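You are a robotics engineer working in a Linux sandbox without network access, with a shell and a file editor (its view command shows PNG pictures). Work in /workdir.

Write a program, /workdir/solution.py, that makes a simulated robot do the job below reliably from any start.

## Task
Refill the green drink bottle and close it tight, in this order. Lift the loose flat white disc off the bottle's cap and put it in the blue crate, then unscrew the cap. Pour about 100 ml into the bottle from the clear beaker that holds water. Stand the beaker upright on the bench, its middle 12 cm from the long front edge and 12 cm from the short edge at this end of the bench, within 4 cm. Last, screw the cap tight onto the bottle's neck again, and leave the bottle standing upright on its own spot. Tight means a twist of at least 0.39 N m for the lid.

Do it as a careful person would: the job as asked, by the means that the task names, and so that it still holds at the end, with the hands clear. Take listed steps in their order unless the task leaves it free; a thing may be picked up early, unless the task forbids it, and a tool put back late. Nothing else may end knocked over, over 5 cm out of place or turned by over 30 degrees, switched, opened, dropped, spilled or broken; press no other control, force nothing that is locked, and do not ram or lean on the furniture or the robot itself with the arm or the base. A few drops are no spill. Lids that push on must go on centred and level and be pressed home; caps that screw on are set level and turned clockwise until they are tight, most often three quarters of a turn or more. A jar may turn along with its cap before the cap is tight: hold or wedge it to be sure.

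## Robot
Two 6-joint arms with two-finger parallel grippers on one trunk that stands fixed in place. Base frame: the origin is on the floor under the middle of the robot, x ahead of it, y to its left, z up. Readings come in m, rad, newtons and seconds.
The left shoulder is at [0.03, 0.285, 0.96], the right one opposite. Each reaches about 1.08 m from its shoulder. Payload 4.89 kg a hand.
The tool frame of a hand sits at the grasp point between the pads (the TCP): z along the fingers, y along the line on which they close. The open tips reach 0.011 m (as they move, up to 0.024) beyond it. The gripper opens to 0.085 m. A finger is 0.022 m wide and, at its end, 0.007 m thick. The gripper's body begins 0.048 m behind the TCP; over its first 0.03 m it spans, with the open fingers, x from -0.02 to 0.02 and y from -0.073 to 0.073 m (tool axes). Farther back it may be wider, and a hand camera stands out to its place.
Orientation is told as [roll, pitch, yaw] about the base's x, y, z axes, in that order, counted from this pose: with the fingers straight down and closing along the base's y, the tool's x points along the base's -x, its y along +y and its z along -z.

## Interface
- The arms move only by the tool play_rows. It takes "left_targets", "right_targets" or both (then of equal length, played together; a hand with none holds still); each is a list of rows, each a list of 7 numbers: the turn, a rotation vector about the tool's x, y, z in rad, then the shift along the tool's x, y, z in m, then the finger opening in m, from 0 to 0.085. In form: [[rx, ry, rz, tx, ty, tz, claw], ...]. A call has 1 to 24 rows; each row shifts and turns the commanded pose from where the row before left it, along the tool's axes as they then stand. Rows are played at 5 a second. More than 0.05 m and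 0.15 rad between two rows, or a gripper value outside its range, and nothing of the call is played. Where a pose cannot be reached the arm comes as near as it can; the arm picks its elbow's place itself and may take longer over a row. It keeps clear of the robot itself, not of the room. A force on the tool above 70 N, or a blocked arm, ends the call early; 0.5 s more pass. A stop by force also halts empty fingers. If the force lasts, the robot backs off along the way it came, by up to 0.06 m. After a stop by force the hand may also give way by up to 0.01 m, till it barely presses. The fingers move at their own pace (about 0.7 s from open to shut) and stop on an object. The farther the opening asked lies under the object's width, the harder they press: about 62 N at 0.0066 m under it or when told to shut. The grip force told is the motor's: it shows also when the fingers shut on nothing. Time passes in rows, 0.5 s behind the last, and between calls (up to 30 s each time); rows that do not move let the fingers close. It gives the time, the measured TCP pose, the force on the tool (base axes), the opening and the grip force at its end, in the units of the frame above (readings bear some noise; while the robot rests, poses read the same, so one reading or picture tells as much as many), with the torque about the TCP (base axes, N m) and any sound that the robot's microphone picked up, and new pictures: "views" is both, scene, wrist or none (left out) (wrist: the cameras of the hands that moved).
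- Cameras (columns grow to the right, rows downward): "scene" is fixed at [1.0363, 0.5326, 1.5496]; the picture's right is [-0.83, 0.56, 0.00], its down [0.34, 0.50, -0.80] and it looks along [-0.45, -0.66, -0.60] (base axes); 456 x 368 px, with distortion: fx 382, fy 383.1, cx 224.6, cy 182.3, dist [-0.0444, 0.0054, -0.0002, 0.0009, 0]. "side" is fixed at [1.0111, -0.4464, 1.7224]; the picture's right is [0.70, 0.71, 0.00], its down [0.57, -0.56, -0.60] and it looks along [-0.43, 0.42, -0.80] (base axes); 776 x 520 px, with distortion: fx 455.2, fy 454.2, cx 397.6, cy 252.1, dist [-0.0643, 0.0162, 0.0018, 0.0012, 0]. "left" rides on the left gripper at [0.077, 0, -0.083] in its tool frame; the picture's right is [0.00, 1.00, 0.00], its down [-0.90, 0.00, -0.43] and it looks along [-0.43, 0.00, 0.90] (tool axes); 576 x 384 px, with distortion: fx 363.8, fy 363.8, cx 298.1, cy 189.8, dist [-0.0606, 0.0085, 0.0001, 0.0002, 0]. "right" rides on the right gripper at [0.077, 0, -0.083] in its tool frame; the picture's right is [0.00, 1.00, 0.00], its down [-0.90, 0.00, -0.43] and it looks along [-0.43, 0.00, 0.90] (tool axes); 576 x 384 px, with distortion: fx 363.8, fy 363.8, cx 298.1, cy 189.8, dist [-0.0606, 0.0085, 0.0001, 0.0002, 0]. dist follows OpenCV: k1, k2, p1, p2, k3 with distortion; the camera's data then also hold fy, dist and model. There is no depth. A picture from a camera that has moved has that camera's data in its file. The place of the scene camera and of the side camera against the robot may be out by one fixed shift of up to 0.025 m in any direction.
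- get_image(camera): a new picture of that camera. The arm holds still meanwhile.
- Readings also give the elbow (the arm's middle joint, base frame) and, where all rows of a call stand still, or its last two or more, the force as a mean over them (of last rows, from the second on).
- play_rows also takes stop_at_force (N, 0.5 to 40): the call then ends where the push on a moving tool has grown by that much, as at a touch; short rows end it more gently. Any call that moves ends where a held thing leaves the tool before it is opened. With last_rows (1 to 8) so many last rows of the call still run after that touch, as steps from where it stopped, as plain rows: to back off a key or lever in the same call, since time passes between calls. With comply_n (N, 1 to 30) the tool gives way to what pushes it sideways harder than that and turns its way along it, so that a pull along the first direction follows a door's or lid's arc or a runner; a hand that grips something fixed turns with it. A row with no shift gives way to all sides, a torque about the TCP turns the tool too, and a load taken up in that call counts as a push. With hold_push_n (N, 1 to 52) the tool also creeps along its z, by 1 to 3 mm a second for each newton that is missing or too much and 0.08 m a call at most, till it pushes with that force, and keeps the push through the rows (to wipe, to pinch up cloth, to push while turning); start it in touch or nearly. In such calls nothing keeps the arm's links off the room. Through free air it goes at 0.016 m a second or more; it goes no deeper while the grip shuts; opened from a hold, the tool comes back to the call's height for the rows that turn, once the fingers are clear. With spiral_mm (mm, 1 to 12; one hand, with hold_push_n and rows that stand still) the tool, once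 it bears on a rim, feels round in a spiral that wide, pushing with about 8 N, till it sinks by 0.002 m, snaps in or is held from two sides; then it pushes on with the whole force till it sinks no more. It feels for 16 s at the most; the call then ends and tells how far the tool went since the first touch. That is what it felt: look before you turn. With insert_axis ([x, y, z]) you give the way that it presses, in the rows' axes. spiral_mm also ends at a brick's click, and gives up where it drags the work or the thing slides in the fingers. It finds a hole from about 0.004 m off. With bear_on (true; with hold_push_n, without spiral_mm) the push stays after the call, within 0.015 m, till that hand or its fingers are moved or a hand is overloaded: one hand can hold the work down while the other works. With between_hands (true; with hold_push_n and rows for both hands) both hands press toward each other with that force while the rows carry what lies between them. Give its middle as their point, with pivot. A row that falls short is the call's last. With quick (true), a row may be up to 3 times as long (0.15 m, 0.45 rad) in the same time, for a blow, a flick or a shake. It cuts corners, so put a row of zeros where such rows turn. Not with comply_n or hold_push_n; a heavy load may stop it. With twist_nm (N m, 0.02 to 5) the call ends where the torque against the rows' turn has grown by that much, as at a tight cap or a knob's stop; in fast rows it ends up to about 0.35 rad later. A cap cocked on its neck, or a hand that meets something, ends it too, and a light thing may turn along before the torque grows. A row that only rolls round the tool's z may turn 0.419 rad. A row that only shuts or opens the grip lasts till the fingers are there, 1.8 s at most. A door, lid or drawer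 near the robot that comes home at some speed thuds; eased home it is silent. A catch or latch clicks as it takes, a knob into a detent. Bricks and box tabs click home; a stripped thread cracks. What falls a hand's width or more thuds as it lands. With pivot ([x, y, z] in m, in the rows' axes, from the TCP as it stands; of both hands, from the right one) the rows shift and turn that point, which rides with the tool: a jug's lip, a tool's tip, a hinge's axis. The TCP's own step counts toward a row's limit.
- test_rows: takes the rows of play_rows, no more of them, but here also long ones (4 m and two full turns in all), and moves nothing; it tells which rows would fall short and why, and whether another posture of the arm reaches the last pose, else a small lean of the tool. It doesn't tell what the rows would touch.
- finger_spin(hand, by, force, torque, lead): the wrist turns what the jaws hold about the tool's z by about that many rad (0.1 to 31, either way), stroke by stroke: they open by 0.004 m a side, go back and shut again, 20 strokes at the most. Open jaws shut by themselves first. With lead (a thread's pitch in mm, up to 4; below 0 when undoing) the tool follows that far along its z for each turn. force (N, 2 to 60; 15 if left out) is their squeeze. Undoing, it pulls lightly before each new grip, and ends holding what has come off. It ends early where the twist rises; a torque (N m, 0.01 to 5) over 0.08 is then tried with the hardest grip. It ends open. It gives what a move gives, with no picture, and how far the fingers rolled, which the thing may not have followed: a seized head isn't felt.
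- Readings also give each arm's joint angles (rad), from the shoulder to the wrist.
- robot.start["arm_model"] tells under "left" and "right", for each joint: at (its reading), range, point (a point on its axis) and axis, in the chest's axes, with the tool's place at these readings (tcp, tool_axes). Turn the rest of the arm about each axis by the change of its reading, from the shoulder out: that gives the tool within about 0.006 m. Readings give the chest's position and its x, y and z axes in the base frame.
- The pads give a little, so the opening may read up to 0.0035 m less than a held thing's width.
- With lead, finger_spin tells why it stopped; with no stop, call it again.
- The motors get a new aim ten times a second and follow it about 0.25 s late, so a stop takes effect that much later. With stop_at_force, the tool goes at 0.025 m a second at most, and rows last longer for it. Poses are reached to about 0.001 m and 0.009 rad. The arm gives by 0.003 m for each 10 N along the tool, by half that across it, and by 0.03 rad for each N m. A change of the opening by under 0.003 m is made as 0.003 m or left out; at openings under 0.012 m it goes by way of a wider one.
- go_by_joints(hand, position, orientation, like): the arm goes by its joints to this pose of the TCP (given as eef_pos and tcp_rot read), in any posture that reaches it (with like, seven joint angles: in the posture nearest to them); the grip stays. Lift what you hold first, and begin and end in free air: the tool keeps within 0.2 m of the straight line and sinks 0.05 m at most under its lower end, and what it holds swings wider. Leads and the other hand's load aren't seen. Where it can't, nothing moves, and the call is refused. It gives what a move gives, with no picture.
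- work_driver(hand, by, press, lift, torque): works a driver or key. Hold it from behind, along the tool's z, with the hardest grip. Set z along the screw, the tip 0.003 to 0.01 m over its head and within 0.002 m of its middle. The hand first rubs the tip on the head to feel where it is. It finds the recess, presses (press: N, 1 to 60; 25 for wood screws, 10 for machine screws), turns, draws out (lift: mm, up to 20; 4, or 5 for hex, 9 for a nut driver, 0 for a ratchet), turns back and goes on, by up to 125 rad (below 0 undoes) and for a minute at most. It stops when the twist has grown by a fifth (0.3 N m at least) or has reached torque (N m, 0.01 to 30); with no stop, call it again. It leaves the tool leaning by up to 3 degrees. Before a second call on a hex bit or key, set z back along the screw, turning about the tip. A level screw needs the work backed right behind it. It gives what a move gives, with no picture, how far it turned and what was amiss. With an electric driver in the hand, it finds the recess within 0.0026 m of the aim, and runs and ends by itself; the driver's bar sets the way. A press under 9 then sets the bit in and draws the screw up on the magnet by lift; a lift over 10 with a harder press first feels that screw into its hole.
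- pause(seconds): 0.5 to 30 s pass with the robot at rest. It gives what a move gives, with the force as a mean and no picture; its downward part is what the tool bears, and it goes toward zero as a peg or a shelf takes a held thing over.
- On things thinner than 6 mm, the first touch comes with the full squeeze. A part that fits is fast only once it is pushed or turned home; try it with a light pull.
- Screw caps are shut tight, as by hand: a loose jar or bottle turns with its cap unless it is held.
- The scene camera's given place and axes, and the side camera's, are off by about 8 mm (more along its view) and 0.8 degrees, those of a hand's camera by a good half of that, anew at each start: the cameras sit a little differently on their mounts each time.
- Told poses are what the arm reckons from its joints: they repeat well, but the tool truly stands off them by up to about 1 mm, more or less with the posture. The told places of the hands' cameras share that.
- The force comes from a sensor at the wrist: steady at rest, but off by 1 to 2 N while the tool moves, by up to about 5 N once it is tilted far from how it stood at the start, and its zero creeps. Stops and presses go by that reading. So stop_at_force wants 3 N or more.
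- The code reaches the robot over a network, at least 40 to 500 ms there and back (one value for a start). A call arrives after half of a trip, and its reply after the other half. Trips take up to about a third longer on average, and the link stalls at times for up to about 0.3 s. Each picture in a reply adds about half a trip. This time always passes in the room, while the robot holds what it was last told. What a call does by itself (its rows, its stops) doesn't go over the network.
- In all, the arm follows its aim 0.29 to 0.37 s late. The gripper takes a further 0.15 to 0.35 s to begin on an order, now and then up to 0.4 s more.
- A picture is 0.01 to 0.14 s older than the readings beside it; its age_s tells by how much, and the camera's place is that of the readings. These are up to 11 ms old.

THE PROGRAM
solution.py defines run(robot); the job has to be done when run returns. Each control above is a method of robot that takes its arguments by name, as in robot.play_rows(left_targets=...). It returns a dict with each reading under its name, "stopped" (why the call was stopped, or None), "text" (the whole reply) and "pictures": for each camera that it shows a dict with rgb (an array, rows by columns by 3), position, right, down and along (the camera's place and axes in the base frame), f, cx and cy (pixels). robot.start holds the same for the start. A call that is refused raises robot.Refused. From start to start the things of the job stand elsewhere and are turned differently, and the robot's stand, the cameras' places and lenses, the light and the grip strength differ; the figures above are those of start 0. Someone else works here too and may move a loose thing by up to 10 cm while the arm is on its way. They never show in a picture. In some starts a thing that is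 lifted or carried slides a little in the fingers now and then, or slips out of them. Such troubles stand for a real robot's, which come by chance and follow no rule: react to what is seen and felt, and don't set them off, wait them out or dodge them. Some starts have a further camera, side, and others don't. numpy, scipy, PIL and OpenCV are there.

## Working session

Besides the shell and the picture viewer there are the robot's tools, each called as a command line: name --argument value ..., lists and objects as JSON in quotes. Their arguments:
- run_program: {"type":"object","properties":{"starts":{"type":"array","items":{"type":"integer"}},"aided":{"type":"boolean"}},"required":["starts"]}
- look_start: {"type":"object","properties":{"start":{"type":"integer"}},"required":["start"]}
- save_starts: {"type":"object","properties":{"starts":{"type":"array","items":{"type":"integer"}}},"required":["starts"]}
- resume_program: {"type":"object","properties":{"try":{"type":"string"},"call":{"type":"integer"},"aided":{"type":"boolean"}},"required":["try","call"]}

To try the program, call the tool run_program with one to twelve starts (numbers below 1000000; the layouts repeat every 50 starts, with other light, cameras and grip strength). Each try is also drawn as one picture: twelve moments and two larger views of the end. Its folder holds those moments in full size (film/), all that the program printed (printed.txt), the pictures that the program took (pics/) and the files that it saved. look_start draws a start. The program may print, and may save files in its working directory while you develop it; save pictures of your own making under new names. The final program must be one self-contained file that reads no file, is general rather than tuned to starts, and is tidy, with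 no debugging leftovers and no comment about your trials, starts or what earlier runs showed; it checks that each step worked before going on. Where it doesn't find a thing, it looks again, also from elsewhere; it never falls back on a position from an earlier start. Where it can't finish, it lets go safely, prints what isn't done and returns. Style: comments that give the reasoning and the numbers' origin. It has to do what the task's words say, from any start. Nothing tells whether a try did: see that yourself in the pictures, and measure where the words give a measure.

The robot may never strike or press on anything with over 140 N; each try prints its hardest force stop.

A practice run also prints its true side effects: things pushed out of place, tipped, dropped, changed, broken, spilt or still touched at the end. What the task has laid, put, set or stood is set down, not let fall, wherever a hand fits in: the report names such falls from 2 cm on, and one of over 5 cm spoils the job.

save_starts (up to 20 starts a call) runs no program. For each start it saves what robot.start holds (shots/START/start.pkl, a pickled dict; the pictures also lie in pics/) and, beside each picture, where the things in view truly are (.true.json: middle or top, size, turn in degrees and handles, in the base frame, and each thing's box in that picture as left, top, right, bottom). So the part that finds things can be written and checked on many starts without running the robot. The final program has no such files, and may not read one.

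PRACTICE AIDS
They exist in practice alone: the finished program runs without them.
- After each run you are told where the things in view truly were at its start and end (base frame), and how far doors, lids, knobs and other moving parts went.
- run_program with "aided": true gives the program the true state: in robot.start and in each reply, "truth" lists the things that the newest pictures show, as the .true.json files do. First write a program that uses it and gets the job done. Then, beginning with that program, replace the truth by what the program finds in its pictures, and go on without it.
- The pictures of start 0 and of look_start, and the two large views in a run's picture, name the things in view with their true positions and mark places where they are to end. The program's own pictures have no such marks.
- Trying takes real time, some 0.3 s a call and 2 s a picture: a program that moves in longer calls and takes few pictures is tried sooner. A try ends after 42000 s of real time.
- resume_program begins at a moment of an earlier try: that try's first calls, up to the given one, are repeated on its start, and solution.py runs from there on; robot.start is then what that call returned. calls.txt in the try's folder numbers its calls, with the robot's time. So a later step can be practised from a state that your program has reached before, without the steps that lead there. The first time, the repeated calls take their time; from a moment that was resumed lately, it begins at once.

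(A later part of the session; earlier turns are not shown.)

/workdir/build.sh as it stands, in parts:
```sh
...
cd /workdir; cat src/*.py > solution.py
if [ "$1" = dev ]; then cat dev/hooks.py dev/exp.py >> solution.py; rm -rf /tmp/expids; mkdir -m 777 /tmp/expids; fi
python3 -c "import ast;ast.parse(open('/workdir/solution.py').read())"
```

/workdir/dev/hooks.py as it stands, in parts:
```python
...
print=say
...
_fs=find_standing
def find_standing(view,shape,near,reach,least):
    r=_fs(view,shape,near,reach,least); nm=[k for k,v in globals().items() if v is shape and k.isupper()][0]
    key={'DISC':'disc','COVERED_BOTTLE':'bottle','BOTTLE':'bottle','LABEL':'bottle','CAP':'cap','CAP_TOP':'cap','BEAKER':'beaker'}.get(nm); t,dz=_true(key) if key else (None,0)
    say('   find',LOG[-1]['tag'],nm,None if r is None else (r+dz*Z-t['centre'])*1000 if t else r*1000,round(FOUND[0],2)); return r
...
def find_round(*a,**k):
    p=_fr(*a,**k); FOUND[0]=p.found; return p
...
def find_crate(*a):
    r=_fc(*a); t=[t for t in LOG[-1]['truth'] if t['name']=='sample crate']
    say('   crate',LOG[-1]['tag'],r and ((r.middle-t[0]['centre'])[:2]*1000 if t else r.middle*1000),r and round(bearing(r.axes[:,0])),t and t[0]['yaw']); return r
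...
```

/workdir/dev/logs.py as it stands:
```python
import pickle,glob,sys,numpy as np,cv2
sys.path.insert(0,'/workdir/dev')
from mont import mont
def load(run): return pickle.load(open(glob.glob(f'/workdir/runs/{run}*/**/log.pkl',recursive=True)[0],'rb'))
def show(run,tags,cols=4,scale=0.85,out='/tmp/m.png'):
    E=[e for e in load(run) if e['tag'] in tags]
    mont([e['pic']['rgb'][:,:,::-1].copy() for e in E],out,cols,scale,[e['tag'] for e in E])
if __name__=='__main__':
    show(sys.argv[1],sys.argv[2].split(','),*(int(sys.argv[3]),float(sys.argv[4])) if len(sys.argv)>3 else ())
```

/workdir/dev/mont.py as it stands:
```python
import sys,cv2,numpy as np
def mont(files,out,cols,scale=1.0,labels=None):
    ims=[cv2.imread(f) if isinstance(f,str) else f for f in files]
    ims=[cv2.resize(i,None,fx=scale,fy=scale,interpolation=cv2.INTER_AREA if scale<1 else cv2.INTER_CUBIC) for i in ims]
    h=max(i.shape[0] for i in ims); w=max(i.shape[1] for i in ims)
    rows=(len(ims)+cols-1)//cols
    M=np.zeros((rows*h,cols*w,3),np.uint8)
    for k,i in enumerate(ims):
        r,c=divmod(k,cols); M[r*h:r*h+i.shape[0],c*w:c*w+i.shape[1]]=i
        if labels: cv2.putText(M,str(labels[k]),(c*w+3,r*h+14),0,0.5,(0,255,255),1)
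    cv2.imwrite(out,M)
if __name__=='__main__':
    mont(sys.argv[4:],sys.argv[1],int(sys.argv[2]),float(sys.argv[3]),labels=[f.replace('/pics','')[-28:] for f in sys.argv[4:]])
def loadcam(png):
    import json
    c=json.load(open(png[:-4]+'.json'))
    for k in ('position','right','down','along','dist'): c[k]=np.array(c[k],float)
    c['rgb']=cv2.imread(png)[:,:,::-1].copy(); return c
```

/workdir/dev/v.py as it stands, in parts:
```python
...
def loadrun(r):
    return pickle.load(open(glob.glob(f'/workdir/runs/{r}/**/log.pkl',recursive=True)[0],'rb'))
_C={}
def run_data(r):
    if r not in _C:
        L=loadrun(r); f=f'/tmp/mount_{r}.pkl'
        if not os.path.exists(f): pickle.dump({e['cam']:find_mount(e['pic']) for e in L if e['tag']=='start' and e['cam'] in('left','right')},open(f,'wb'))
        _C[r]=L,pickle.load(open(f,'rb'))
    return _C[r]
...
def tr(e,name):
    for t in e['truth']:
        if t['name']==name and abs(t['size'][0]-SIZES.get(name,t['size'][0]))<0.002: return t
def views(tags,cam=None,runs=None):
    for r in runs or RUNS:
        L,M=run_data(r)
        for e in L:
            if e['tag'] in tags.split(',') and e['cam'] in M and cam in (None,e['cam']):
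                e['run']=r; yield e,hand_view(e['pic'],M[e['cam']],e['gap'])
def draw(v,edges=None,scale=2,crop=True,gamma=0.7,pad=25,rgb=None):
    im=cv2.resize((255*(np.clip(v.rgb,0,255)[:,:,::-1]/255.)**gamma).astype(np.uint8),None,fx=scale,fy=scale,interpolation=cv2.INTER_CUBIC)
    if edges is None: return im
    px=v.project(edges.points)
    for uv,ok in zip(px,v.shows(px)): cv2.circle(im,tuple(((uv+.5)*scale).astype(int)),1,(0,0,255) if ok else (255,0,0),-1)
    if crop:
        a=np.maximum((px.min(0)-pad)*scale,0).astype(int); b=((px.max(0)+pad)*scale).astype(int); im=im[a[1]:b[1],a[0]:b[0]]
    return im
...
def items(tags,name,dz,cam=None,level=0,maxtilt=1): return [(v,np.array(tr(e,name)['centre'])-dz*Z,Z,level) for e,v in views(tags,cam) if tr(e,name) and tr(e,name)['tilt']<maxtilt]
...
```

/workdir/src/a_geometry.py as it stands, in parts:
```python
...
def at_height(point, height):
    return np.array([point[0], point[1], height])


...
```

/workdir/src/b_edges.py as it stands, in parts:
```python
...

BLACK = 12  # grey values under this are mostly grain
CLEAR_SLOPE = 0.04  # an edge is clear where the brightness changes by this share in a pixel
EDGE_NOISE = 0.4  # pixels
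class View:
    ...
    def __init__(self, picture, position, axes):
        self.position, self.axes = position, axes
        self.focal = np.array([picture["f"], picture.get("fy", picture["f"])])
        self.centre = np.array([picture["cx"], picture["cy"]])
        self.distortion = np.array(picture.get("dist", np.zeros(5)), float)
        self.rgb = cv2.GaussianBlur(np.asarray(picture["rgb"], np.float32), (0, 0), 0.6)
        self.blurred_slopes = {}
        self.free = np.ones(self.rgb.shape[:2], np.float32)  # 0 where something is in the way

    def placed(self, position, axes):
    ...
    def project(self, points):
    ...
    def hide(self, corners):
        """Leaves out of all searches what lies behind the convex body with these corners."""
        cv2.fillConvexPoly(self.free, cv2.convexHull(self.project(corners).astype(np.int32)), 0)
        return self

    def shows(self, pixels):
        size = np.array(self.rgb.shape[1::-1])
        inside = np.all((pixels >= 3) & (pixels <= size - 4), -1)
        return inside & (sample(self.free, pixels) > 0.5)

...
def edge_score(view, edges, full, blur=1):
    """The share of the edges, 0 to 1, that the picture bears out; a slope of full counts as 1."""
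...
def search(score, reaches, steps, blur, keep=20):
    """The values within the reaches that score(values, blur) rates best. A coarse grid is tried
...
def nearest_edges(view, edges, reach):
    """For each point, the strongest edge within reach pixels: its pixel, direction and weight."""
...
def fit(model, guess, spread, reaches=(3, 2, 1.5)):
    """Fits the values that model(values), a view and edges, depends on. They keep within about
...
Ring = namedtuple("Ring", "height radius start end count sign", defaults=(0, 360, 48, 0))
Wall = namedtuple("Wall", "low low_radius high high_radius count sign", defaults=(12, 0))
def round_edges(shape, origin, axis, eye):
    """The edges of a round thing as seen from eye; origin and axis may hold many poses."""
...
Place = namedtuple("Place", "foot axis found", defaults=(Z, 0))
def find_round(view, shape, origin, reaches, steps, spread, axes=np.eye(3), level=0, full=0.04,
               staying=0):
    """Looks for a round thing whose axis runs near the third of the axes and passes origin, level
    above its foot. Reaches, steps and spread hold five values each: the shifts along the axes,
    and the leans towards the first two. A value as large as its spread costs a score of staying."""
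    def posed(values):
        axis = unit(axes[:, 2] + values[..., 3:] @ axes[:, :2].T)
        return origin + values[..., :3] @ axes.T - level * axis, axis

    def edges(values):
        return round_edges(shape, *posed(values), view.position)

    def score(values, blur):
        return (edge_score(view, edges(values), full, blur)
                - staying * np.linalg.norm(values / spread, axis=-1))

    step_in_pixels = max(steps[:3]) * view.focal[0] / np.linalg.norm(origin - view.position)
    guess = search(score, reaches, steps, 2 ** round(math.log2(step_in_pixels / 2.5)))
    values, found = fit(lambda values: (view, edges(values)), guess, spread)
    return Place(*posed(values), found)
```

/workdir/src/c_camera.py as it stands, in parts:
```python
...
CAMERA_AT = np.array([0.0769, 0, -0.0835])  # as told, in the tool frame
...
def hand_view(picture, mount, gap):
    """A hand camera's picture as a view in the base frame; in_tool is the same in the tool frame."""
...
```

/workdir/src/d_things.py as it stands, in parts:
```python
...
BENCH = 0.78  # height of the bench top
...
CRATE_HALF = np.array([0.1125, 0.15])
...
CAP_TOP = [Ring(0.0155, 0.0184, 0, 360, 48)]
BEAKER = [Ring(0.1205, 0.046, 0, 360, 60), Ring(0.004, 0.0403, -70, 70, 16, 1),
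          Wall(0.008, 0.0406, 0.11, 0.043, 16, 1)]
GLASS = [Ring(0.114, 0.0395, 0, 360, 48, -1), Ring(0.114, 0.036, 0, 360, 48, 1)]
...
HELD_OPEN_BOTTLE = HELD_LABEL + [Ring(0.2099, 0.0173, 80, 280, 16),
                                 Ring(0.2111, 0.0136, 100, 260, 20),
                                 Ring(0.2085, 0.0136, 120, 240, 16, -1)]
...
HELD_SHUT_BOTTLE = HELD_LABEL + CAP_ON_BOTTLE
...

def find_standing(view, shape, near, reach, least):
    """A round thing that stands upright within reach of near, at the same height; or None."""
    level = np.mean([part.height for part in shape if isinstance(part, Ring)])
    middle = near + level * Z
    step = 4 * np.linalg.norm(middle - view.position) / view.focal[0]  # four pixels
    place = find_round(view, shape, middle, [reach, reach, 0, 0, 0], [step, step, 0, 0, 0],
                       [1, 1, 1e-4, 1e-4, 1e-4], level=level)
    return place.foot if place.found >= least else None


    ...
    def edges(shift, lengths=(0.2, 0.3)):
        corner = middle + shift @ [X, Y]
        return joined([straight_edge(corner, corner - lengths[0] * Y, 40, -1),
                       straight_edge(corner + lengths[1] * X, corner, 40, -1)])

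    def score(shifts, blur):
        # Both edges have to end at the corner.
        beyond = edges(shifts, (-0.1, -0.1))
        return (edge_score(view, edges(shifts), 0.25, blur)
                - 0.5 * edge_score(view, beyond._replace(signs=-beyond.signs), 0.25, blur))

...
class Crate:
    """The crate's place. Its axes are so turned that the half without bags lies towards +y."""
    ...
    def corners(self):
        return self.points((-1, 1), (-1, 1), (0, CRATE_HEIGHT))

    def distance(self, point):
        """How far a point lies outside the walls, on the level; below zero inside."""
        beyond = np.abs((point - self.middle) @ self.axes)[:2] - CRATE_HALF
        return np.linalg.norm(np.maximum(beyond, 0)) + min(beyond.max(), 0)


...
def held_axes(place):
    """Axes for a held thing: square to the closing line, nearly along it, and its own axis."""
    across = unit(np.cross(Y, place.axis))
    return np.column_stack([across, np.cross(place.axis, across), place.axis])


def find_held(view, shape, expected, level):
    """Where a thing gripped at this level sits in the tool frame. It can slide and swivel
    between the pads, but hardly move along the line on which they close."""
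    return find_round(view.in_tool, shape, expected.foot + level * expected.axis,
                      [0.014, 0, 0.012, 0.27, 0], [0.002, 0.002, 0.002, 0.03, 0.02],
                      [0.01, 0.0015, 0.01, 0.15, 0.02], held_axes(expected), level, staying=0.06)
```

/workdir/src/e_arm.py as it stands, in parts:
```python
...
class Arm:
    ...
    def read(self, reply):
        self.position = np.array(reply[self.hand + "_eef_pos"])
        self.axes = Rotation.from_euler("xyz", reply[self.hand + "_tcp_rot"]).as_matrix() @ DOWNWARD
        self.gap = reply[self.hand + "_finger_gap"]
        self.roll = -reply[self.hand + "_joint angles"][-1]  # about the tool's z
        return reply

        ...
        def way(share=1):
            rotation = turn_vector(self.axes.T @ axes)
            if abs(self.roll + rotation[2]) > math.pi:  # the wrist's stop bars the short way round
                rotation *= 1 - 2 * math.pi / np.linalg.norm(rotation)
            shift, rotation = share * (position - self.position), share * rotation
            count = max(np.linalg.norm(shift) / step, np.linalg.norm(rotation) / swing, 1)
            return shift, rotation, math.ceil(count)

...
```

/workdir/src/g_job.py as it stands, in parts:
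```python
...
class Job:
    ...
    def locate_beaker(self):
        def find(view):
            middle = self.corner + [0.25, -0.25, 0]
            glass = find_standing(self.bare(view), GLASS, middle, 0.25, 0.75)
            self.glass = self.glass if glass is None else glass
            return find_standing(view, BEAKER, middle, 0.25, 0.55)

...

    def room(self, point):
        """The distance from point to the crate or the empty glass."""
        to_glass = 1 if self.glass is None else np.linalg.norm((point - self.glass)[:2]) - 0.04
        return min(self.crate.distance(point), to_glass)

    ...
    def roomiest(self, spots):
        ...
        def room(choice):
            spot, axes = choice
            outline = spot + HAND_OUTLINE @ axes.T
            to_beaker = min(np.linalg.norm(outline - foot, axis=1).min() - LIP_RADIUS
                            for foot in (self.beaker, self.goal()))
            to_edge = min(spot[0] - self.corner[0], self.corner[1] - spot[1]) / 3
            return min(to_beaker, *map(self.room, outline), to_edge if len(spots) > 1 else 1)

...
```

```bash
cd /workdir && for s in 24 25 26 28 29 30 32 36 37 38; do echo "== $s"; grep -E "seat_cap play|tight|cap_lift" runs/029_start$s/log.txt | grep -v held | sed -E "s/stopped in row//; s/the twist at the wrist rose to the torque asked for/TQ/; s/\{'hand.*0.55\}//; s/\(left hand\): the (force on the tool changed|torque grew by the amount)//" | cut -c1-150; done
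```

```text
== 24
 101.8    cap_lift 0.1
 315.8    seat_cap play_rows {'stop_at_force': 4}  7   p [ 581.1  100.  1153.4] F [0.8, -0.3, -0.3] M 0.0 
 321.2    seat_cap play_rows {'hold_push_n': 6, 'twist_nm': 0.15} None p [ 580.5   98.8 1150.6] F [-2.0, 1.2, 4.8] M 0.05 
 341.7    tighten/tight/spin finger_spin  TQ p [ 580.7   99.6 1158.4] F [-0.2, -0.3, -0.7] M 0.01 1.065
 345.2    tighten/tight play_rows {'twist_nm': 0.5}  4   p [ 581.    99.5 1158.4] F [-0.1, -0.6, -0.2] M 0.13 
 355.4    cap_lift 0.1
== 25
  97.8    cap_lift 0.1
 301.2    seat_cap play_rows {'stop_at_force': 4}  7   p [ 580.   100.2 1162.7] F [0.0, 0.3, 1.1] M 0.0 
 306.9    seat_cap play_rows {'hold_push_n': 6, 'twist_nm': 0.15} None p [ 578.7  100.2 1160.1] F [1.7, 0.9, 5.2] M 0.01 
 326.5    tighten/tight/spin finger_spin  TQ p [ 579.7   99.8 1158.3] F [-0.4, 0.3, 0.5] M -0.01 1.065
 330.0    tighten/tight play_rows {'twist_nm': 0.5}  4   p [ 579.9   99.9 1158.4] F [-0.1, 0.1, 0.5] M -0.01 
 339.9    cap_lift 0.1
== 26
  81.8    cap_lift 0.1
 253.5    seat_cap play_rows {'stop_at_force': 4}  5   p [ 580.2  100.5 1172.1] F [0.8, -0.1, 1.5] M 0.01 
 264.1    seat_cap play_rows {'hold_push_n': 8, 'spiral_mm': 4}  4 (left hand): it sank and bears again, or is p [ 580.6  102.7 1161. ] F [1.1, 0.6, 2
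 268.8    seat_cap play_rows {'hold_push_n': 6, 'twist_nm': 0.15} None p [ 580.   102.3 1157.4] F [-0.8, 1.2, 6.0] M 0.05 
 287.7    tighten/tight/spin finger_spin  TQ p [ 579.9  102.3 1156.5] F [0.1, -0.5, 0.4] M 0.02 1.082
 290.7    tighten/tight play_rows {'twist_nm': 0.5}  4   p [ 580.2  102.  1156.4] F [0.4, 0.2, 0.5] M 0.09 
 299.8    cap_lift 0.2
== 28
  86.0    cap_lift -0.1
 271.5    seat_cap play_rows {'stop_at_force': 4}  7   p [ 581.    98.7 1163. ] F [0.4, -0.4, 0.1] M -0.02 
 277.5    seat_cap play_rows {'hold_push_n': 6, 'twist_nm': 0.15} None p [ 579.1  100.9 1160.5] F [0.2, -0.5, 5.6] M 0.04 
 297.5    tighten/tight/spin finger_spin  TQ p [ 580.3  100.  1158.7] F [-0.7, -0.2, -0.9] M -0.01 1.065
 300.6    tighten/tight play_rows {'twist_nm': 0.5}  4   p [ 580.6  100.  1158.6] F [0.5, -0.5, -0.8] M -0.01 
 309.9    cap_lift -0.1
== 29
  88.2    cap_lift 0.0
 269.0    seat_cap play_rows {'stop_at_force': 4}  6   p [ 581.1  100.8 1163.6] F [0.8, 0.6, 0.6] M 0.02 
 273.7    seat_cap play_rows {'hold_push_n': 6, 'twist_nm': 0.15} None p [ 580.5   99.  1160.4] F [-0.1, 1.0, 5.3] M 0.03 
 292.9    tighten/tight/spin finger_spin  TQ p [ 580.3   99.8 1159.3] F [0.2, 0.9, -0.3] M -0.03 1.065
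 295.9    tighten/tight play_rows {'twist_nm': 0.5}  4   p [ 580.6   99.7 1159.2] F [0.3, 0.2, -0.2] M -0.03 
 305.0    cap_lift -0.0
== 30
  91.3    cap_lift 0.0
 292.2    seat_cap play_rows {'stop_at_force': 4}  5   p [ 580.4   99.9 1172.5] F [0.3, 0.1, 0.8] M 0.0 
 299.9    seat_cap play_rows {'hold_push_n': 8, 'spiral_mm': 4}  4 (left hand): it sank and bears again, or is p [ 582.7  102.2 1159.9] F [0.9, 0.3, 0
 307.5    seat_cap play_rows {'hold_push_n': 6, 'twist_nm': 0.15} None p [ 582.2  101.1 1156.4] F [1.6, -2.5, 5.6] M 0.06 
 327.8    tighten/tight/spin finger_spin  TQ p [ 582.3  100.5 1155.8] F [0.8, 0.1, -0.2] M 0.02 1.065
 331.0    tighten/tight play_rows {'twist_nm': 0.5}  4   p [ 582.4  100.7 1156. ] F [0.5, 0.4, -0.4] M 0.07 
 340.4    cap_lift -0.2
== 32
  87.5    cap_lift 0.0
 272.3    seat_cap play_rows {'stop_at_force': 4}  6   p [ 581.   100.5 1163.6] F [0.0, 0.5, 0.5] M 0.02 
 277.0    seat_cap play_rows {'hold_push_n': 6, 'twist_nm': 0.15} None p [ 580.5   98.6 1160.9] F [0.7, -0.1, 5.7] M 0.04 
 295.7    tighten/tight/spin finger_spin  TQ p [ 580.9  100.1 1159.6] F [-0.3, 0.6, -0.2] M 0.01 1.082
 298.8    tighten/tight play_rows {'twist_nm': 0.5}  4   p [ 581.2   99.9 1159.7] F [-0.1, 0.2, 0.0] M 0.1 
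 307.9    cap_lift -0.2
== 36
  90.8    cap_lift 0.1
 297.4    seat_cap play_rows {'stop_at_force': 4}  7   p [ 580.2  100.4 1164.1] F [0.4, -0.1, 0.3] M 0.0 
 303.1    seat_cap play_rows {'hold_push_n': 6, 'twist_nm': 0.15} None p [ 579.1   99.5 1161.4] F [2.3, -0.4, 5.2] M 0.04 
 323.0    tighten/tight/spin finger_spin  TQ p [ 580.1  100.1 1160.2] F [-0.3, 0.1, 0.1] M 0.0 1.065
 326.3    tighten/tight play_rows {'twist_nm': 0.5}  4   p [ 580.3  100.  1160.1] F [-0.1, -0.1, -0.1] M 0.05 
 336.3    cap_lift 0.2
== 37
  84.7    cap_lift 0.1
 278.2    seat_cap play_rows {'stop_at_force': 4}  7   p [ 581.   102.2 1161.7] F [0.9, -0.6, 1.1] M 0.0 
 283.0    seat_cap play_rows {'hold_push_n': 6, 'twist_nm': 0.15} None p [ 580.6  100.1 1159.3] F [2.9, -2.1, 5.1] M 0.04 
 302.2    tighten/tight/spin finger_spin  TQ p [ 580.3  100.5 1157.5] F [0.5, -0.3, -0.1] M 0.01 1.065
 305.1    tighten/tight play_rows {'twist_nm': 0.5}  4   p [ 580.5  100.5 1157.5] F [0.4, -0.2, -0.1] M 0.05 
 314.4    cap_lift 0.3
== 38
  84.8    cap_lift 0.3
 266.4    seat_cap play_rows {'stop_at_force': 4}  6   p [ 580.4   98.6 1165.5] F [2.0, 1.9, -1.0] M -0.02 
 271.1    seat_cap play_rows {'hold_push_n': 6, 'twist_nm': 0.15} None p [ 579.8  101.1 1162.1] F [0.7, 1.0, 5.7] M 0.04 
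 290.0    tighten/tight/spin finger_spin  TQ p [ 580.3  100.  1160.4] F [-0.8, 0.3, 1.4] M 0.0 1.082
 293.0    tighten/tight play_rows {'twist_nm': 0.5}  4   p [ 580.6  100.  1160.4] F [0.0, 0.2, -0.1] M 0.07 
 301.9    cap_lift 0.3
```

```bash
cd /workdir && cat > /tmp/a.py <<'EOF'
exec(open('/workdir/dev/v.py').read())
ims=[]
for e,v in views('survey/locate_beaker,disc_to_crate/pick_disc',runs=['029_start34']):
    ims.append(np.asarray(e['pic']['rgb'])[:,:,::-1])
cv2.imwrite('/tmp/a.png',np.vstack([np.hstack(ims[:2]),np.hstack([ims[3],ims[4]])]))
L,M=run_data('029_start34'); print(M)
for r in ['029_start39','029_start26','029_start22'][:2]:
  for e in loadrun(r):
    if e['cam']=='right' and 'p' in e and ('seat' in e['tag'] or 'tighten' in e['tag']):
        print(r,e['tag'],(np.array(e['pic']['position'])-e['R']@CAMERA_AT-e['p'])*1000)
for r in ['029_start39','029_start26','029_start30']:
  print(r,[(e['tag'][:9],round(tr(e,'lid')['yaw']),tr(e,'drink bottle') and round(tr(e,'drink bottle')['yaw'])) for e in loadrun(r) if tr(e,'lid') and e['tag'] in('unscrew','seat_cap','tighten')])
EOF
python3 /tmp/a.py; grep -n finger_spin runs/029_start26/calls.txt | cut -c1-400
```

```text
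{'right': (array([ 0.07,  0.  , -0.08]), array([[ 0.  , -0.91, -0.43],
       [ 1.  ,  0.  , -0.  ],
       [ 0.  , -0.43,  0.91]])), 'left': (array([ 0.08, -0.  , -0.08]), array([[-0.01, -0.9 , -0.43],
       [ 1.  , -0.01,  0.  ],
       [-0.01, -0.43,  0.9 ]]))}
029_start39 seat_cap/present_bottle [ 0.72 -0.22  0.36]
029_start39 seat_cap/present_bottle [ 0.62 -0.6   0.18]
029_start39 seat_cap/present_bottle [ 0.84 -0.35  0.17]
029_start39 seat_cap/present_bottle [ 0.86 -0.61  0.42]
029_start39 seat_cap/present_bottle [ 0.79 -0.44  0.43]
029_start39 tighten [ 1.29  0.06 -3.67]
029_start39 tighten [ 1.29  0.06 -3.57]
029_start26 seat_cap/present_bottle [-0.26 -0.17  0.36]
029_start26 tighten [ 0.04  0.63 -3.44]
029_start26 tighten [ 0.14  0.63 -3.44]
029_start39 [('unscrew', -36, -36), ('unscrew', -36, -36), ('seat_cap', -54, -40), ('seat_cap', -54, -40), ('seat_cap', -54, -40), ('seat_cap', -54, -41), ('seat_cap', -54, -40), ('tighten', 35, -41), ('tighten', 35, -41)]
029_start26 [('unscrew', -35, -35), ('unscrew', -36, -36), ('seat_cap', -53, -36), ('tighten', 35, -40), ('tighten', 35, -40)]
029_start30 [('unscrew', -36, -36), ('unscrew', -36, -36), ('seat_cap', 179, -40), ('tighten', -93, -41), ('tighten', -93, -41)]
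56:56 123.9 s finger_spin
148:148 287.7 s finger_spin
```

View /tmp/a.png

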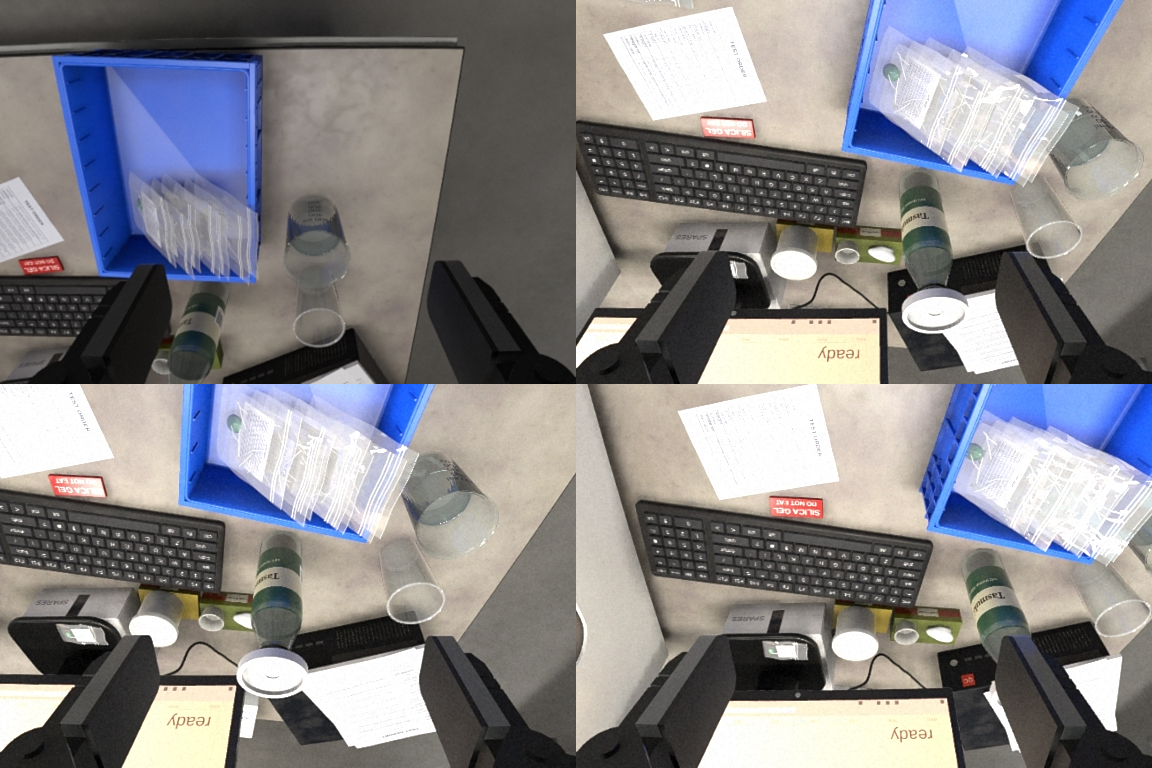

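```bash
cd /workdir && cat > dev/margins.py <<'EOF'
import glob,re,sys,collections,numpy as np
D=collections.defaultdict(list)
for f in sorted(glob.glob('/workdir/runs/'+sys.argv[1]+'_*/log.txt')):
    r=f.split('/')[-2].replace('_start',':')
    for l in open(f):
        m=re.match(r'\s*\S+\s+find (\S+) (\S+) (None|\[.*\]) (\S+)',l)
        if m: D[m[2]+' '+m[1].split('/')[-1]].append((float(m[4]),r+('!' if m[3]=='None' else '')))
        m=re.match(r'\s*\S+\s+held (\S+) (\S+) (\S+)',l)
        if m: D['held '+m[2]+' '+m[1].split('/')[0]].append((float(m[3]),r))
for k,v in sorted(D.items()):
    v.sort(); print(f'{k:32s} n={len(v):3d} med {v[len(v)//2][0]:.2f} ',' '.join(f'{a:.2f}({b})' for a,b in v[:6]))
EOF
python3 dev/margins.py '02[1-9]'
```

```text
Traceback (most recent call last):
  File "/workdir/dev/margins.py", line 9, in <module>
    if m: D['held '+m[2]+' '+m[1].split('/')[0]].append((float(m[3]),r))
                                                         ~~~~~^^^^^^
ValueError: could not convert string to float: 'True'
```

```bash
cd /workdir && sed -i 's/held (\\S+) (\\S+) (\\S+)/held (\\S+) (\\S+) (?:True |False )?(\\S+)/' dev/margins.py && python3 dev/margins.py '02[1-9]'
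```

```text
BEAKER locate_beaker             n=101 med 0.76  0.25(023:14!) 0.30(023:17!) 0.37(023:17!) 0.46(029:38!) 0.61(029:34) 0.69(023:20)
BEAKER pick_beaker               n= 78 med 0.79  0.63(028:27) 0.65(026:27) 0.65(027:35) 0.65(027:41) 0.66(027:3) 0.66(027:9)
BEAKER stand_beaker              n= 17 med 0.78  0.67(029:37) 0.74(029:25) 0.75(021:11) 0.75(028:22) 0.76(021:9) 0.76(029:36)
BOTTLE pick_bottle               n=172 med 0.93  0.43(023:22!) 0.48(023:22!) 0.49(023:22!) 0.51(023:22!) 0.81(023:17) 0.85(024:35)
CAP pick_cap                     n= 51 med 0.98  0.88(028:22) 0.90(029:25) 0.90(029:32) 0.93(021:9) 0.93(028:27) 0.93(029:24)
CAP_TOP unscrew                  n= 55 med 0.92  0.83(024:23) 0.85(021:8) 0.85(027:9) 0.85(029:24) 0.88(021:11) 0.88(021:9)
COVERED_BOTTLE pick_disc         n= 62 med 0.94  0.80(023:16) 0.81(029:34) 0.81(029:34) 0.81(029:34) 0.83(029:34) 0.86(023:13)
DISC disc_to_crate               n= 57 med 1.00  0.86(023:13) 0.86(024:33) 0.86(027:6) 0.87(024:3) 0.87(027:33) 0.88(024:6)
DISC pick_disc                   n=181 med 0.98  0.12(029:34!) 0.20(029:34!) 0.27(029:34!) 0.31(029:34!) 0.33(023:16!) 0.35(029:34!)
GLASS locate_beaker              n=101 med 1.00  0.73(023:20!) 0.77(023:20) 0.82(028:27) 0.88(026:27) 0.93(021:8) 0.94(024:27)
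LABEL stand_bottle               n= 36 med 0.93  0.69(029:24) 0.77(024:41) 0.90(024:27) 0.90(029:29) 0.91(021:4) 0.92(023:22)
held beaker pour                 n=183 med 0.81  0.65(023:20) 0.68(026:27) 0.69(027:31) 0.69(028:27) 0.70(027:31) 0.70(029:30)
held beaker stand_beaker         n= 18 med 0.83  0.75(021:11) 0.77(021:7) 0.77(028:27) 0.79(028:22) 0.80(029:38) 0.81(021:4)
held bottle let_go               n= 23 med 0.72  0.53(023:22) 0.54(024:41) 0.56(023:22) 0.58(024:41) 0.67(024:33) 0.67(024:43)
held bottle pour                 n= 47 med 0.85  0.65(027:41) 0.68(029:24) 0.71(021:7) 0.71(029:25) 0.73(023:15) 0.73(023:15)
held bottle seat_cap             n= 24 med 0.77  0.66(029:24) 0.71(029:29) 0.71(029:39) 0.73(029:25) 0.73(029:30) 0.73(029:39)
held bottle stand_bottle         n= 24 med 0.69  0.54(029:39) 0.55(029:36) 0.56(029:39) 0.59(029:36) 0.61(029:24) 0.64(029:29)
held bottle tighten              n= 17 med 0.83  0.69(029:24) 0.73(029:30) 0.73(029:39) 0.74(021:7) 0.75(029:29) 0.77(029:38)
held bottle unscrew              n= 70 med 0.86  0.72(028:22) 0.73(028:22) 0.74(021:7) 0.74(029:24) 0.75(029:29) 0.77(029:38)
held cap lay_cap                 n= 70 med 0.98  0.91(029:25) 0.91(029:32) 0.92(027:3) 0.92(029:32) 0.94(027:6) 0.94(029:25)
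held cap let_go                  n=  2 med 0.98  0.98(026:9) 0.98(026:9)
held cap seat_cap                n= 25 med 0.94  0.86(021:7) 0.89(028:27) 0.90(029:39) 0.92(029:26) 0.93(029:24) 0.93(029:24)
```

```bash
cd /workdir && cat > /tmp/a.py <<'EOF'
exec(open('/workdir/dev/v.py').read())
RS=[os.path.basename(d) for d in sorted(glob.glob('/workdir/runs/02[189]_*'))]
def parts(v,shape,pl):
    out=[]
    for p in shape:
        ed=round_edges([p],pl.foot,pl.axis,v.position); f,a,w=nearest_edges(v,ed,1.5); sh=v.shows(v.project(ed.points))
        hit=(abs(((v.project(ed.points)-f)*a).sum(1))<1)&(w>.2); out.append((hit.sum(),sh.sum()))
    return np.array(out)
ims=[]
for tag in ('stand_bottle','tighten','seat_cap/present_bottle','unscrew/present_bottle'):
    shape=HELD_OPEN_BOTTLE if tag.startswith('seat') else HELD_SHUT_BOTTLE; T=[]
    for e,v in views(tag,'right',RS):
        if e.get('load')!='bottle': continue
        pl=find_held(v,shape,Place(*e['held']),0.142); T.append(parts(v.in_tool,shape,pl))
        if tag=='stand_bottle' and pl.found<0.6 and len(ims)<4: ims.append(draw(v.in_tool,round_edges(shape,pl.foot,pl.axis,v.in_tool.position),scale=1.5,crop=False)[:,200:680])
    T=np.array(T); print(tag,len(T),'hit',(T[...,0].sum(0)/T[...,1].sum(0).clip(1)).round(2),'shown',T[...,1].mean(0).round())
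cv2.imwrite('/tmp/a.png',np.hstack(ims[::2]))
EOF
python3 /tmp/a.py
```

```text
stand_bottle 25 hit [0.81 0.72 0.17 0.72 0.77 0.76 0.83 0.83 0.85 0.8 ] shown [15.  8. 24.  8. 14. 16. 10. 12.  7. 15.]
tighten 34 hit [0.8  0.79 0.76 0.77 0.93 0.72 0.95 0.9  0.73 0.88] shown [15.  8. 24.  8. 14. 16. 10. 12.  8. 15.]
seat_cap/present_bottle 24 hit [0.82 0.84 0.74 0.73 0.88 0.8  0.8  0.53 0.88 0.88] shown [15.  9. 24.  8. 14. 16. 10. 16. 20. 16.]
unscrew/present_bottle 23 hit [0.83 0.84 0.85 0.79 0.98 0.75 0.94 0.87 0.64 0.88] shown [15.  9. 24.  8. 14. 16. 10. 12.  9. 15.]
```

View /tmp/a.png

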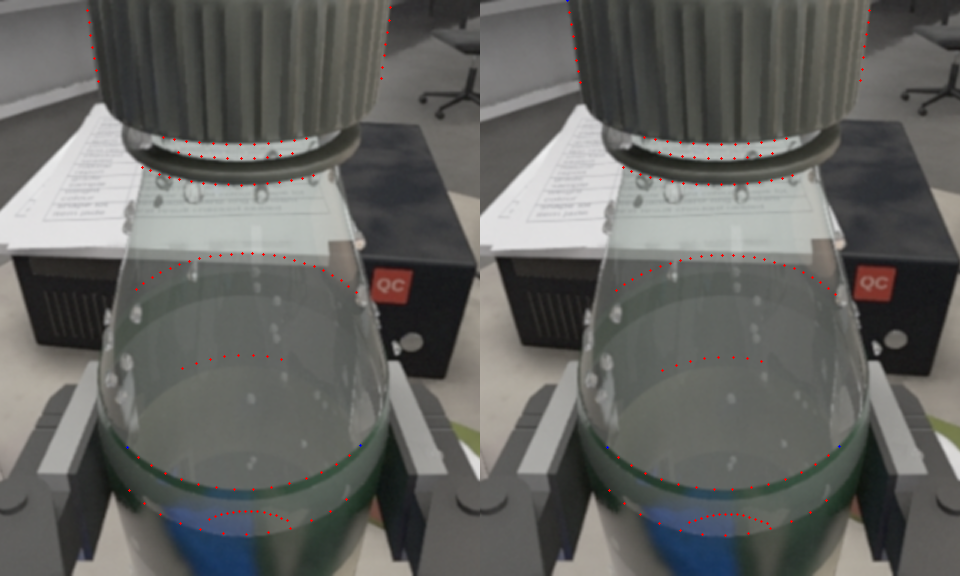

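```bash
cd /workdir && cat > dev/farb.py <<'EOF'
exec(open('/workdir/dev/v.py').read())
RS=[os.path.basename(d) for d in sorted(glob.glob('/workdir/runs/02[1-9]_*')) if not os.path.basename(d).startswith(('022','025'))]
F='/tmp/farb.pkl'
if not os.path.exists(F):
    D=[]
    for r in RS:
        L,M=run_data(r); T=[t for e in L for t in e['truth']]
        c=[t for t in T if t['name']=='sample crate'][0]; b=[t for t in T if t['name']=='lab bench'][0]
        for e in L:
            if e['tag'].endswith('locate_beaker') and e['cam']=='left' and tr(e,'beaker') and 'left' in M:
                D.append(dict(run=r,pic=e['pic'],mount=M['left'],gap=e['gap'],crate=(*c['centre'][:2],math.radians(c['yaw'])),corner=np.array([b['centre'][0]-0.966/2+0.014,b['centre'][1]+3.77/2-0.003,BENCH]),foot=at_height(tr(e,'beaker')['centre'],BENCH)))
        _C.clear()
    pickle.dump(D,open(F,'wb'))
D=pickle.load(open(F,'rb'))
def view(d): return hand_view(d['pic'],d['mount'],d['gap']).hide(Crate(*d['crate']).corners())
def bench(shape,full=0.04,sel=None):
    out=[]
    for d in D:
        if sel and not sel(d): continue
        v=view(d); level=np.mean([p.height for p in shape if isinstance(p,Ring)])
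        def go(near,reach,mask=None):
            step=4*np.linalg.norm(near+level*Z-v.position)/v.focal[0]
            def sc(x,blur):
                s=edge_score(v,round_edges(shape,near+x@[X,Y],Z,v.position),full,blur)
                return s if mask is None else s-(np.linalg.norm(near+x@[X,Y]-mask,axis=1)<0.025)
            g=search(sc,[reach,reach],[step,step],2); s=sc(g[None],1)[0]
            x,f=fit(lambda x:(v,round_edges(shape,near+x@[X,Y],Z,v.position)),g,[1,1]); return s,f,near+x@[X,Y]
        t=go(d['foot'],0.008); f=go(d['corner']+[.25,-.25,0],0.25,d['foot'])
        out.append((t[0],t[1],f[0],f[1],Crate(*d['crate']).distance(f[2]),min(f[2][0]-d['corner'][0],d['corner'][1]-f[2][1]),d['run']))
    A=np.array([o[:6] for o in out]); print('true score',np.percentile(A[:,0],[0,5,50]),'found',np.percentile(A[:,1],[0,5,50]),'false score',np.percentile(A[:,2],[50,95,100]),'found',np.percentile(A[:,3],[50,95,100]))
    for k in np.argsort(A[:,0]-A[:,2])[:8]: print('  ',out[k][6],A[k])
    return out
EOF
cat > /tmp/a.py <<'EOF'
exec(open('/workdir/dev/farb.py').read())
print(len(D)); t=time.time(); bench(BEAKER); print(time.time()-t)
EOF
timeout 570 python3 /tmp/a.py
```

```text
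101
true score [0.6  0.62 0.67] found [0.68 0.71 0.77] false score [0.5  0.62 0.73] found [0.42 0.61 0.69]
   023_start17 [ 0.65  0.77  0.73  0.42 -0.02  0.04]
   023_start17 [ 0.65  0.79  0.73  0.55 -0.02  0.04]
   029_start38 [ 0.69  0.79  0.71  0.57 -0.    0.03]
   023_start14 [ 0.6   0.73  0.59  0.24 -0.02  0.11]
   029_start34 [ 0.64  0.86  0.62  0.51 -0.03  0.04]
   029_start28 [ 0.62  0.81  0.59  0.59 -0.02  0.03]
   027_start41 [ 0.63  0.8   0.59  0.52 -0.    0.04]
   029_start28 [ 0.61  0.81  0.57  0.63 -0.02  0.03]
31.086774587631226
```

```bash
cd /workdir && python3 - <<'EOF'
def sub(f,a,b,n=1):
    s=open(f).read(); assert s.count(a)>=1,(f,a); open(f,'w').write(s.replace(a,b,n))
sub('src/d_things.py','''    def distance(self, point):
        """How far a point lies outside the walls, on the level; below zero inside."""
        beyond = np.abs((point - self.middle) @ self.axes)[:2] - CRATE_HALF
        return np.linalg.norm(np.maximum(beyond, 0)) + min(beyond.max(), 0)''','''    def distance(self, points):
        """How far points lie outside the walls, on the level; below zero inside."""
        beyond = np.abs((points - self.middle) @ self.axes)[..., :2] - CRATE_HALF
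        return np.linalg.norm(np.maximum(beyond, 0), axis=-1) + np.minimum(beyond.max(-1), 0)''')
sub('dev/farb.py','''return s if mask is None else s-(np.linalg.norm(near+x@[X,Y]-mask,axis=1)<0.025)''','''return s if mask is None else s-(np.linalg.norm(near+x@[X,Y]-mask,axis=1)<0.025)-(Crate(*d['crate']).distance(near+x@[X,Y])<0.03)''')
EOF
cat > /tmp/a.py <<'EOF'
exec(open('/workdir/dev/farb.py').read())
print(min(Crate(*d['crate']).distance(d['foot']) for d in D))
bench(BEAKER)
bench(BEAKER,0.06)
B2=[Ring(0.1205, 0.046, 0, 360, 60), Ring(0.004, 0.0403, -70, 70, 20, 1), Wall(0.008, 0.0406, 0.07, 0.042, 16, 1),Wall(0.07,0.042,0.11,0.043,8,1)]
bench(B2)
EOF
timeout 570 python3 /tmp/a.py
```

```text
0.07499999999999998
true score [0.6  0.62 0.67] found [0.68 0.71 0.77] false score [0.41 0.51 0.53] found [0.43 0.64 0.69]
   023_start14 [0.6  0.73 0.51 0.38 0.12 0.41]
   023_start18 [0.64 0.82 0.53 0.65 0.13 0.41]
   029_start30 [0.64 0.75 0.52 0.64 0.13 0.41]
   029_start30 [0.63 0.76 0.5  0.35 0.11 0.38]
   029_start37 [0.65 0.87 0.5  0.39 0.08 0.37]
   027_start3 [0.67 0.71 0.51 0.4  0.15 0.38]
   027_start5 [0.64 0.76 0.48 0.34 0.16 0.37]
   029_start28 [0.61 0.81 0.45 0.5  0.19 0.37]
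true score [0.53 0.55 0.59] found [0.68 0.71 0.77] false score [0.36 0.44 0.48] found [0.42 0.64 0.7 ]
   023_start14 [0.53 0.73 0.46 0.37 0.11 0.39]
   023_start18 [0.58 0.82 0.48 0.65 0.13 0.41]
   029_start30 [0.56 0.75 0.46 0.64 0.13 0.41]
   029_start37 [0.56 0.87 0.43 0.34 0.08 0.38]
   027_start5 [0.55 0.76 0.41 0.34 0.16 0.37]
   027_start41 [0.56 0.8  0.42 0.41 0.09 0.38]
   027_start11 [0.56 0.75 0.42 0.35 0.1  0.38]
   029_start28 [0.54 0.81 0.4  0.5  0.19 0.37]
true score [0.66 0.67 0.71] found [0.69 0.74 0.8 ] false score [0.39 0.49 0.57] found [0.44 0.59 0.64]
   023_start18 [0.67 0.83 0.49 0.62 0.13 0.41]
   023_start14 [0.66 0.8  0.48 0.35 0.12 0.41]
   027_start41 [0.66 0.82 0.45 0.57 0.17 0.03]
   029_start30 [0.69 0.77 0.48 0.59 0.13 0.41]
   027_start5 [0.68 0.76 0.45 0.5  0.19 0.02]
   028_start27 [0.74 0.8  0.5  0.51 0.23 0.03]
   026_start27 [0.73 0.74 0.49 0.48 0.23 0.03]
   029_start25 [0.72 0.84 0.48 0.56 0.16 0.41]
```

```bash
cd /workdir && python3 - <<'EOF'
def sub(f,a,b,n=1):
    s=open(f).read(); assert s.count(a)>=1,(f,a); open(f,'w').write(s.replace(a,b,n))
sub('src/b_edges.py','''BLACK = 12  # grey values under this are mostly grain
''','''BLACK, WHITE = 12, 248  # grey values beyond these are mostly grain, or burnt out
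''')
sub('src/b_edges.py','''        self.free = np.ones(self.rgb.shape[:2], np.float32)  # 0 where something is in the way
''','''        # 0 where nothing can be seen: inside burnt-out patches, and behind what is in the way.
        self.free = 1 - cv2.erode(np.float32(self.rgb.min(-1) > WHITE), np.ones((3, 3)))
''')
sub('src/b_edges.py','''               staying=0):
    """Looks for a round thing whose axis runs near the third of the axes and passes origin, level
    above its foot. Reaches, steps and spread hold five values each: the shifts along the axes,
    and the leans towards the first two. A value as large as its spread costs a score of staying."""''',
'''               doubt=lambda values: 0):
    """Looks for a round thing whose axis runs near the third of the axes and passes origin, level
    above its foot. Reaches, steps and spread hold five values each: the shifts along the axes,
    and the leans towards the first two. Unlikely values lose doubt(values) of their score."""''')
sub('src/b_edges.py','''        return (edge_score(view, edges(values), full, blur)
                - staying * np.linalg.norm(values / spread, axis=-1))''','''        return edge_score(view, edges(values), full, blur) - doubt(values)''')
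sub('src/d_things.py','''    return find_round(view.in_tool, shape, expected.foot + level * expected.axis,
                      [0.014, 0, 0.012, 0.27, 0], [0.002, 0.002, 0.002, 0.03, 0.02],
                      [0.01, 0.0015, 0.01, 0.15, 0.02], held_axes(expected), level, staying=0.06)''',
'''    spread = [0.01, 0.0015, 0.01, 0.15, 0.02]
    return find_round(view.in_tool, shape, expected.foot + level * expected.axis,
                      [0.014, 0, 0.012, 0.27, 0], [0.002, 0.002, 0.002, 0.03, 0.02], spread,
                      held_axes(expected), level,
                      doubt=lambda values: 0.06 * np.linalg.norm(values / spread, axis=-1))''')
sub('src/d_things.py','''def find_standing(view, shape, near, reach, least):
    """A round thing that stands upright within reach of near, at the same height; or None."""''',
'''def find_standing(view, shape, near, reach, least, taken=lambda feet: 0):
    """The foot of a round thing that stands upright within reach of near, at the same height and
    not on a place that is taken; None if less than the least share of its edges is seen."""''')
sub('src/d_things.py','''[1, 1, 1e-4, 1e-4, 1e-4], level=level)''','''[1, 1, 1e-4, 1e-4, 1e-4], level=level,
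                       doubt=lambda values: taken(near + values[:, :3]))''')
sub('src/d_things.py','''BEAKER = [Ring(0.1205, 0.046, 0, 360, 60), Ring(0.004, 0.0403, -70, 70, 16, 1),
          Wall(0.008, 0.0406, 0.11, 0.043, 16, 1)]''','''BEAKER = [Ring(0.1205, 0.046, 0, 360, 60), Ring(0.004, 0.0403, -70, 70, 20, 1),
          Wall(0.008, 0.0406, 0.07, 0.042, 16, 1), Wall(0.07, 0.042, 0.11, 0.043, 8, 1)]''')
sub('src/g_job.py','''            return find_standing(view, BEAKER, middle, 0.25, 0.55)''','''            return find_standing(view, BEAKER, middle, 0.25, 0.6,
                                 taken=lambda feet: self.room(feet) < 0.03)''')
sub('src/g_job.py','''    def room(self, point):
        """The distance from point to the crate or the empty glass."""
        to_glass = 1 if self.glass is None else np.linalg.norm((point - self.glass)[:2]) - 0.04
        return min(self.crate.distance(point), to_glass)''','''    def room(self, points):
        """How far points on the bench are from the crate and the empty glass."""
        to_glass = 1 if self.glass is None else np.linalg.norm(points - self.glass, axis=-1) - 0.04
        return np.minimum(self.crate.distance(points), to_glass)''')
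sub('src/g_job.py','''min(to_beaker, *map(self.room, outline), to_edge''','''min(to_beaker, self.room(outline).min(), to_edge''')
sub('dev/hooks.py','''def find_standing(view,shape,near,reach,least):
    r=_fs(view,shape,near,reach,least);''','''def find_standing(view,shape,near,reach,least,**k):
    r=_fs(view,shape,near,reach,least,**k);''')
EOF
cat > /tmp/a.py <<'EOF'
exec(open('/workdir/dev/v.py').read())
R=[]
for d in sorted(glob.glob('/workdir/runs/0[12][0-9]_*')):
    r=os.path.basename(d)
    if r<'017': continue
    try: L=loadrun(r)
    except Exception: continue
    for e in L:
        if e['tag']=='start' and e['cam'] in('left','right'):
            im=np.asarray(e['pic']['rgb'],np.float32); g=im.mean(-1); hp=g-cv2.GaussianBlur(g,(0,0),1.5)
            R.append((np.percentile(g,70),np.median(abs(hp))*1.48,np.percentile(abs(cv2.Sobel(g,-1,1,0))/ (1+abs(cv2.Sobel(cv2.GaussianBlur(g,(0,0),2),-1,1,0))+40),99.7),(g>248).mean(),r[9:]+e['cam'][0]))
R=list({x[-1]:x for x in R}.values())
for k,n in enumerate(['bright','noise','sharp','sat']):
    R.sort(key=lambda x:x[k]); print(n,[(x[-1],round(float(x[k]),2)) for x in R[:4]],round(float(R[len(R)//2][k]),2),[(x[-1],round(float(x[k]),2)) for x in R[-4:]])
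EOF
python3 /tmp/a.py
```

```text
bright [('8l', 79.0), ('39l', 90.0), ('10l', 94.33), ('9l', 95.0)] 132.33 [('29r', 162.67), ('16r', 170.33), ('32r', 170.67), ('34r', 206.67)]
noise [('7l', 0.86), ('30l', 0.91), ('31l', 0.91), ('44l', 0.93)] 1.47 [('44r', 2.86), ('30r', 2.87), ('34r', 2.87), ('22r', 3.05)]
sharp [('20l', 1.54), ('44l', 1.61), ('27l', 1.66), ('13r', 1.77)] 2.37 [('28r', 3.15), ('19r', 3.16), ('38r', 3.4), ('24l', 3.56)]
sat [('20l', 0.0), ('44l', 0.0), ('27l', 0.0), ('13r', 0.0)] 0.0 [('32r', 0.02), ('16l', 0.02), ('16r', 0.02), ('34r', 0.05)]
```

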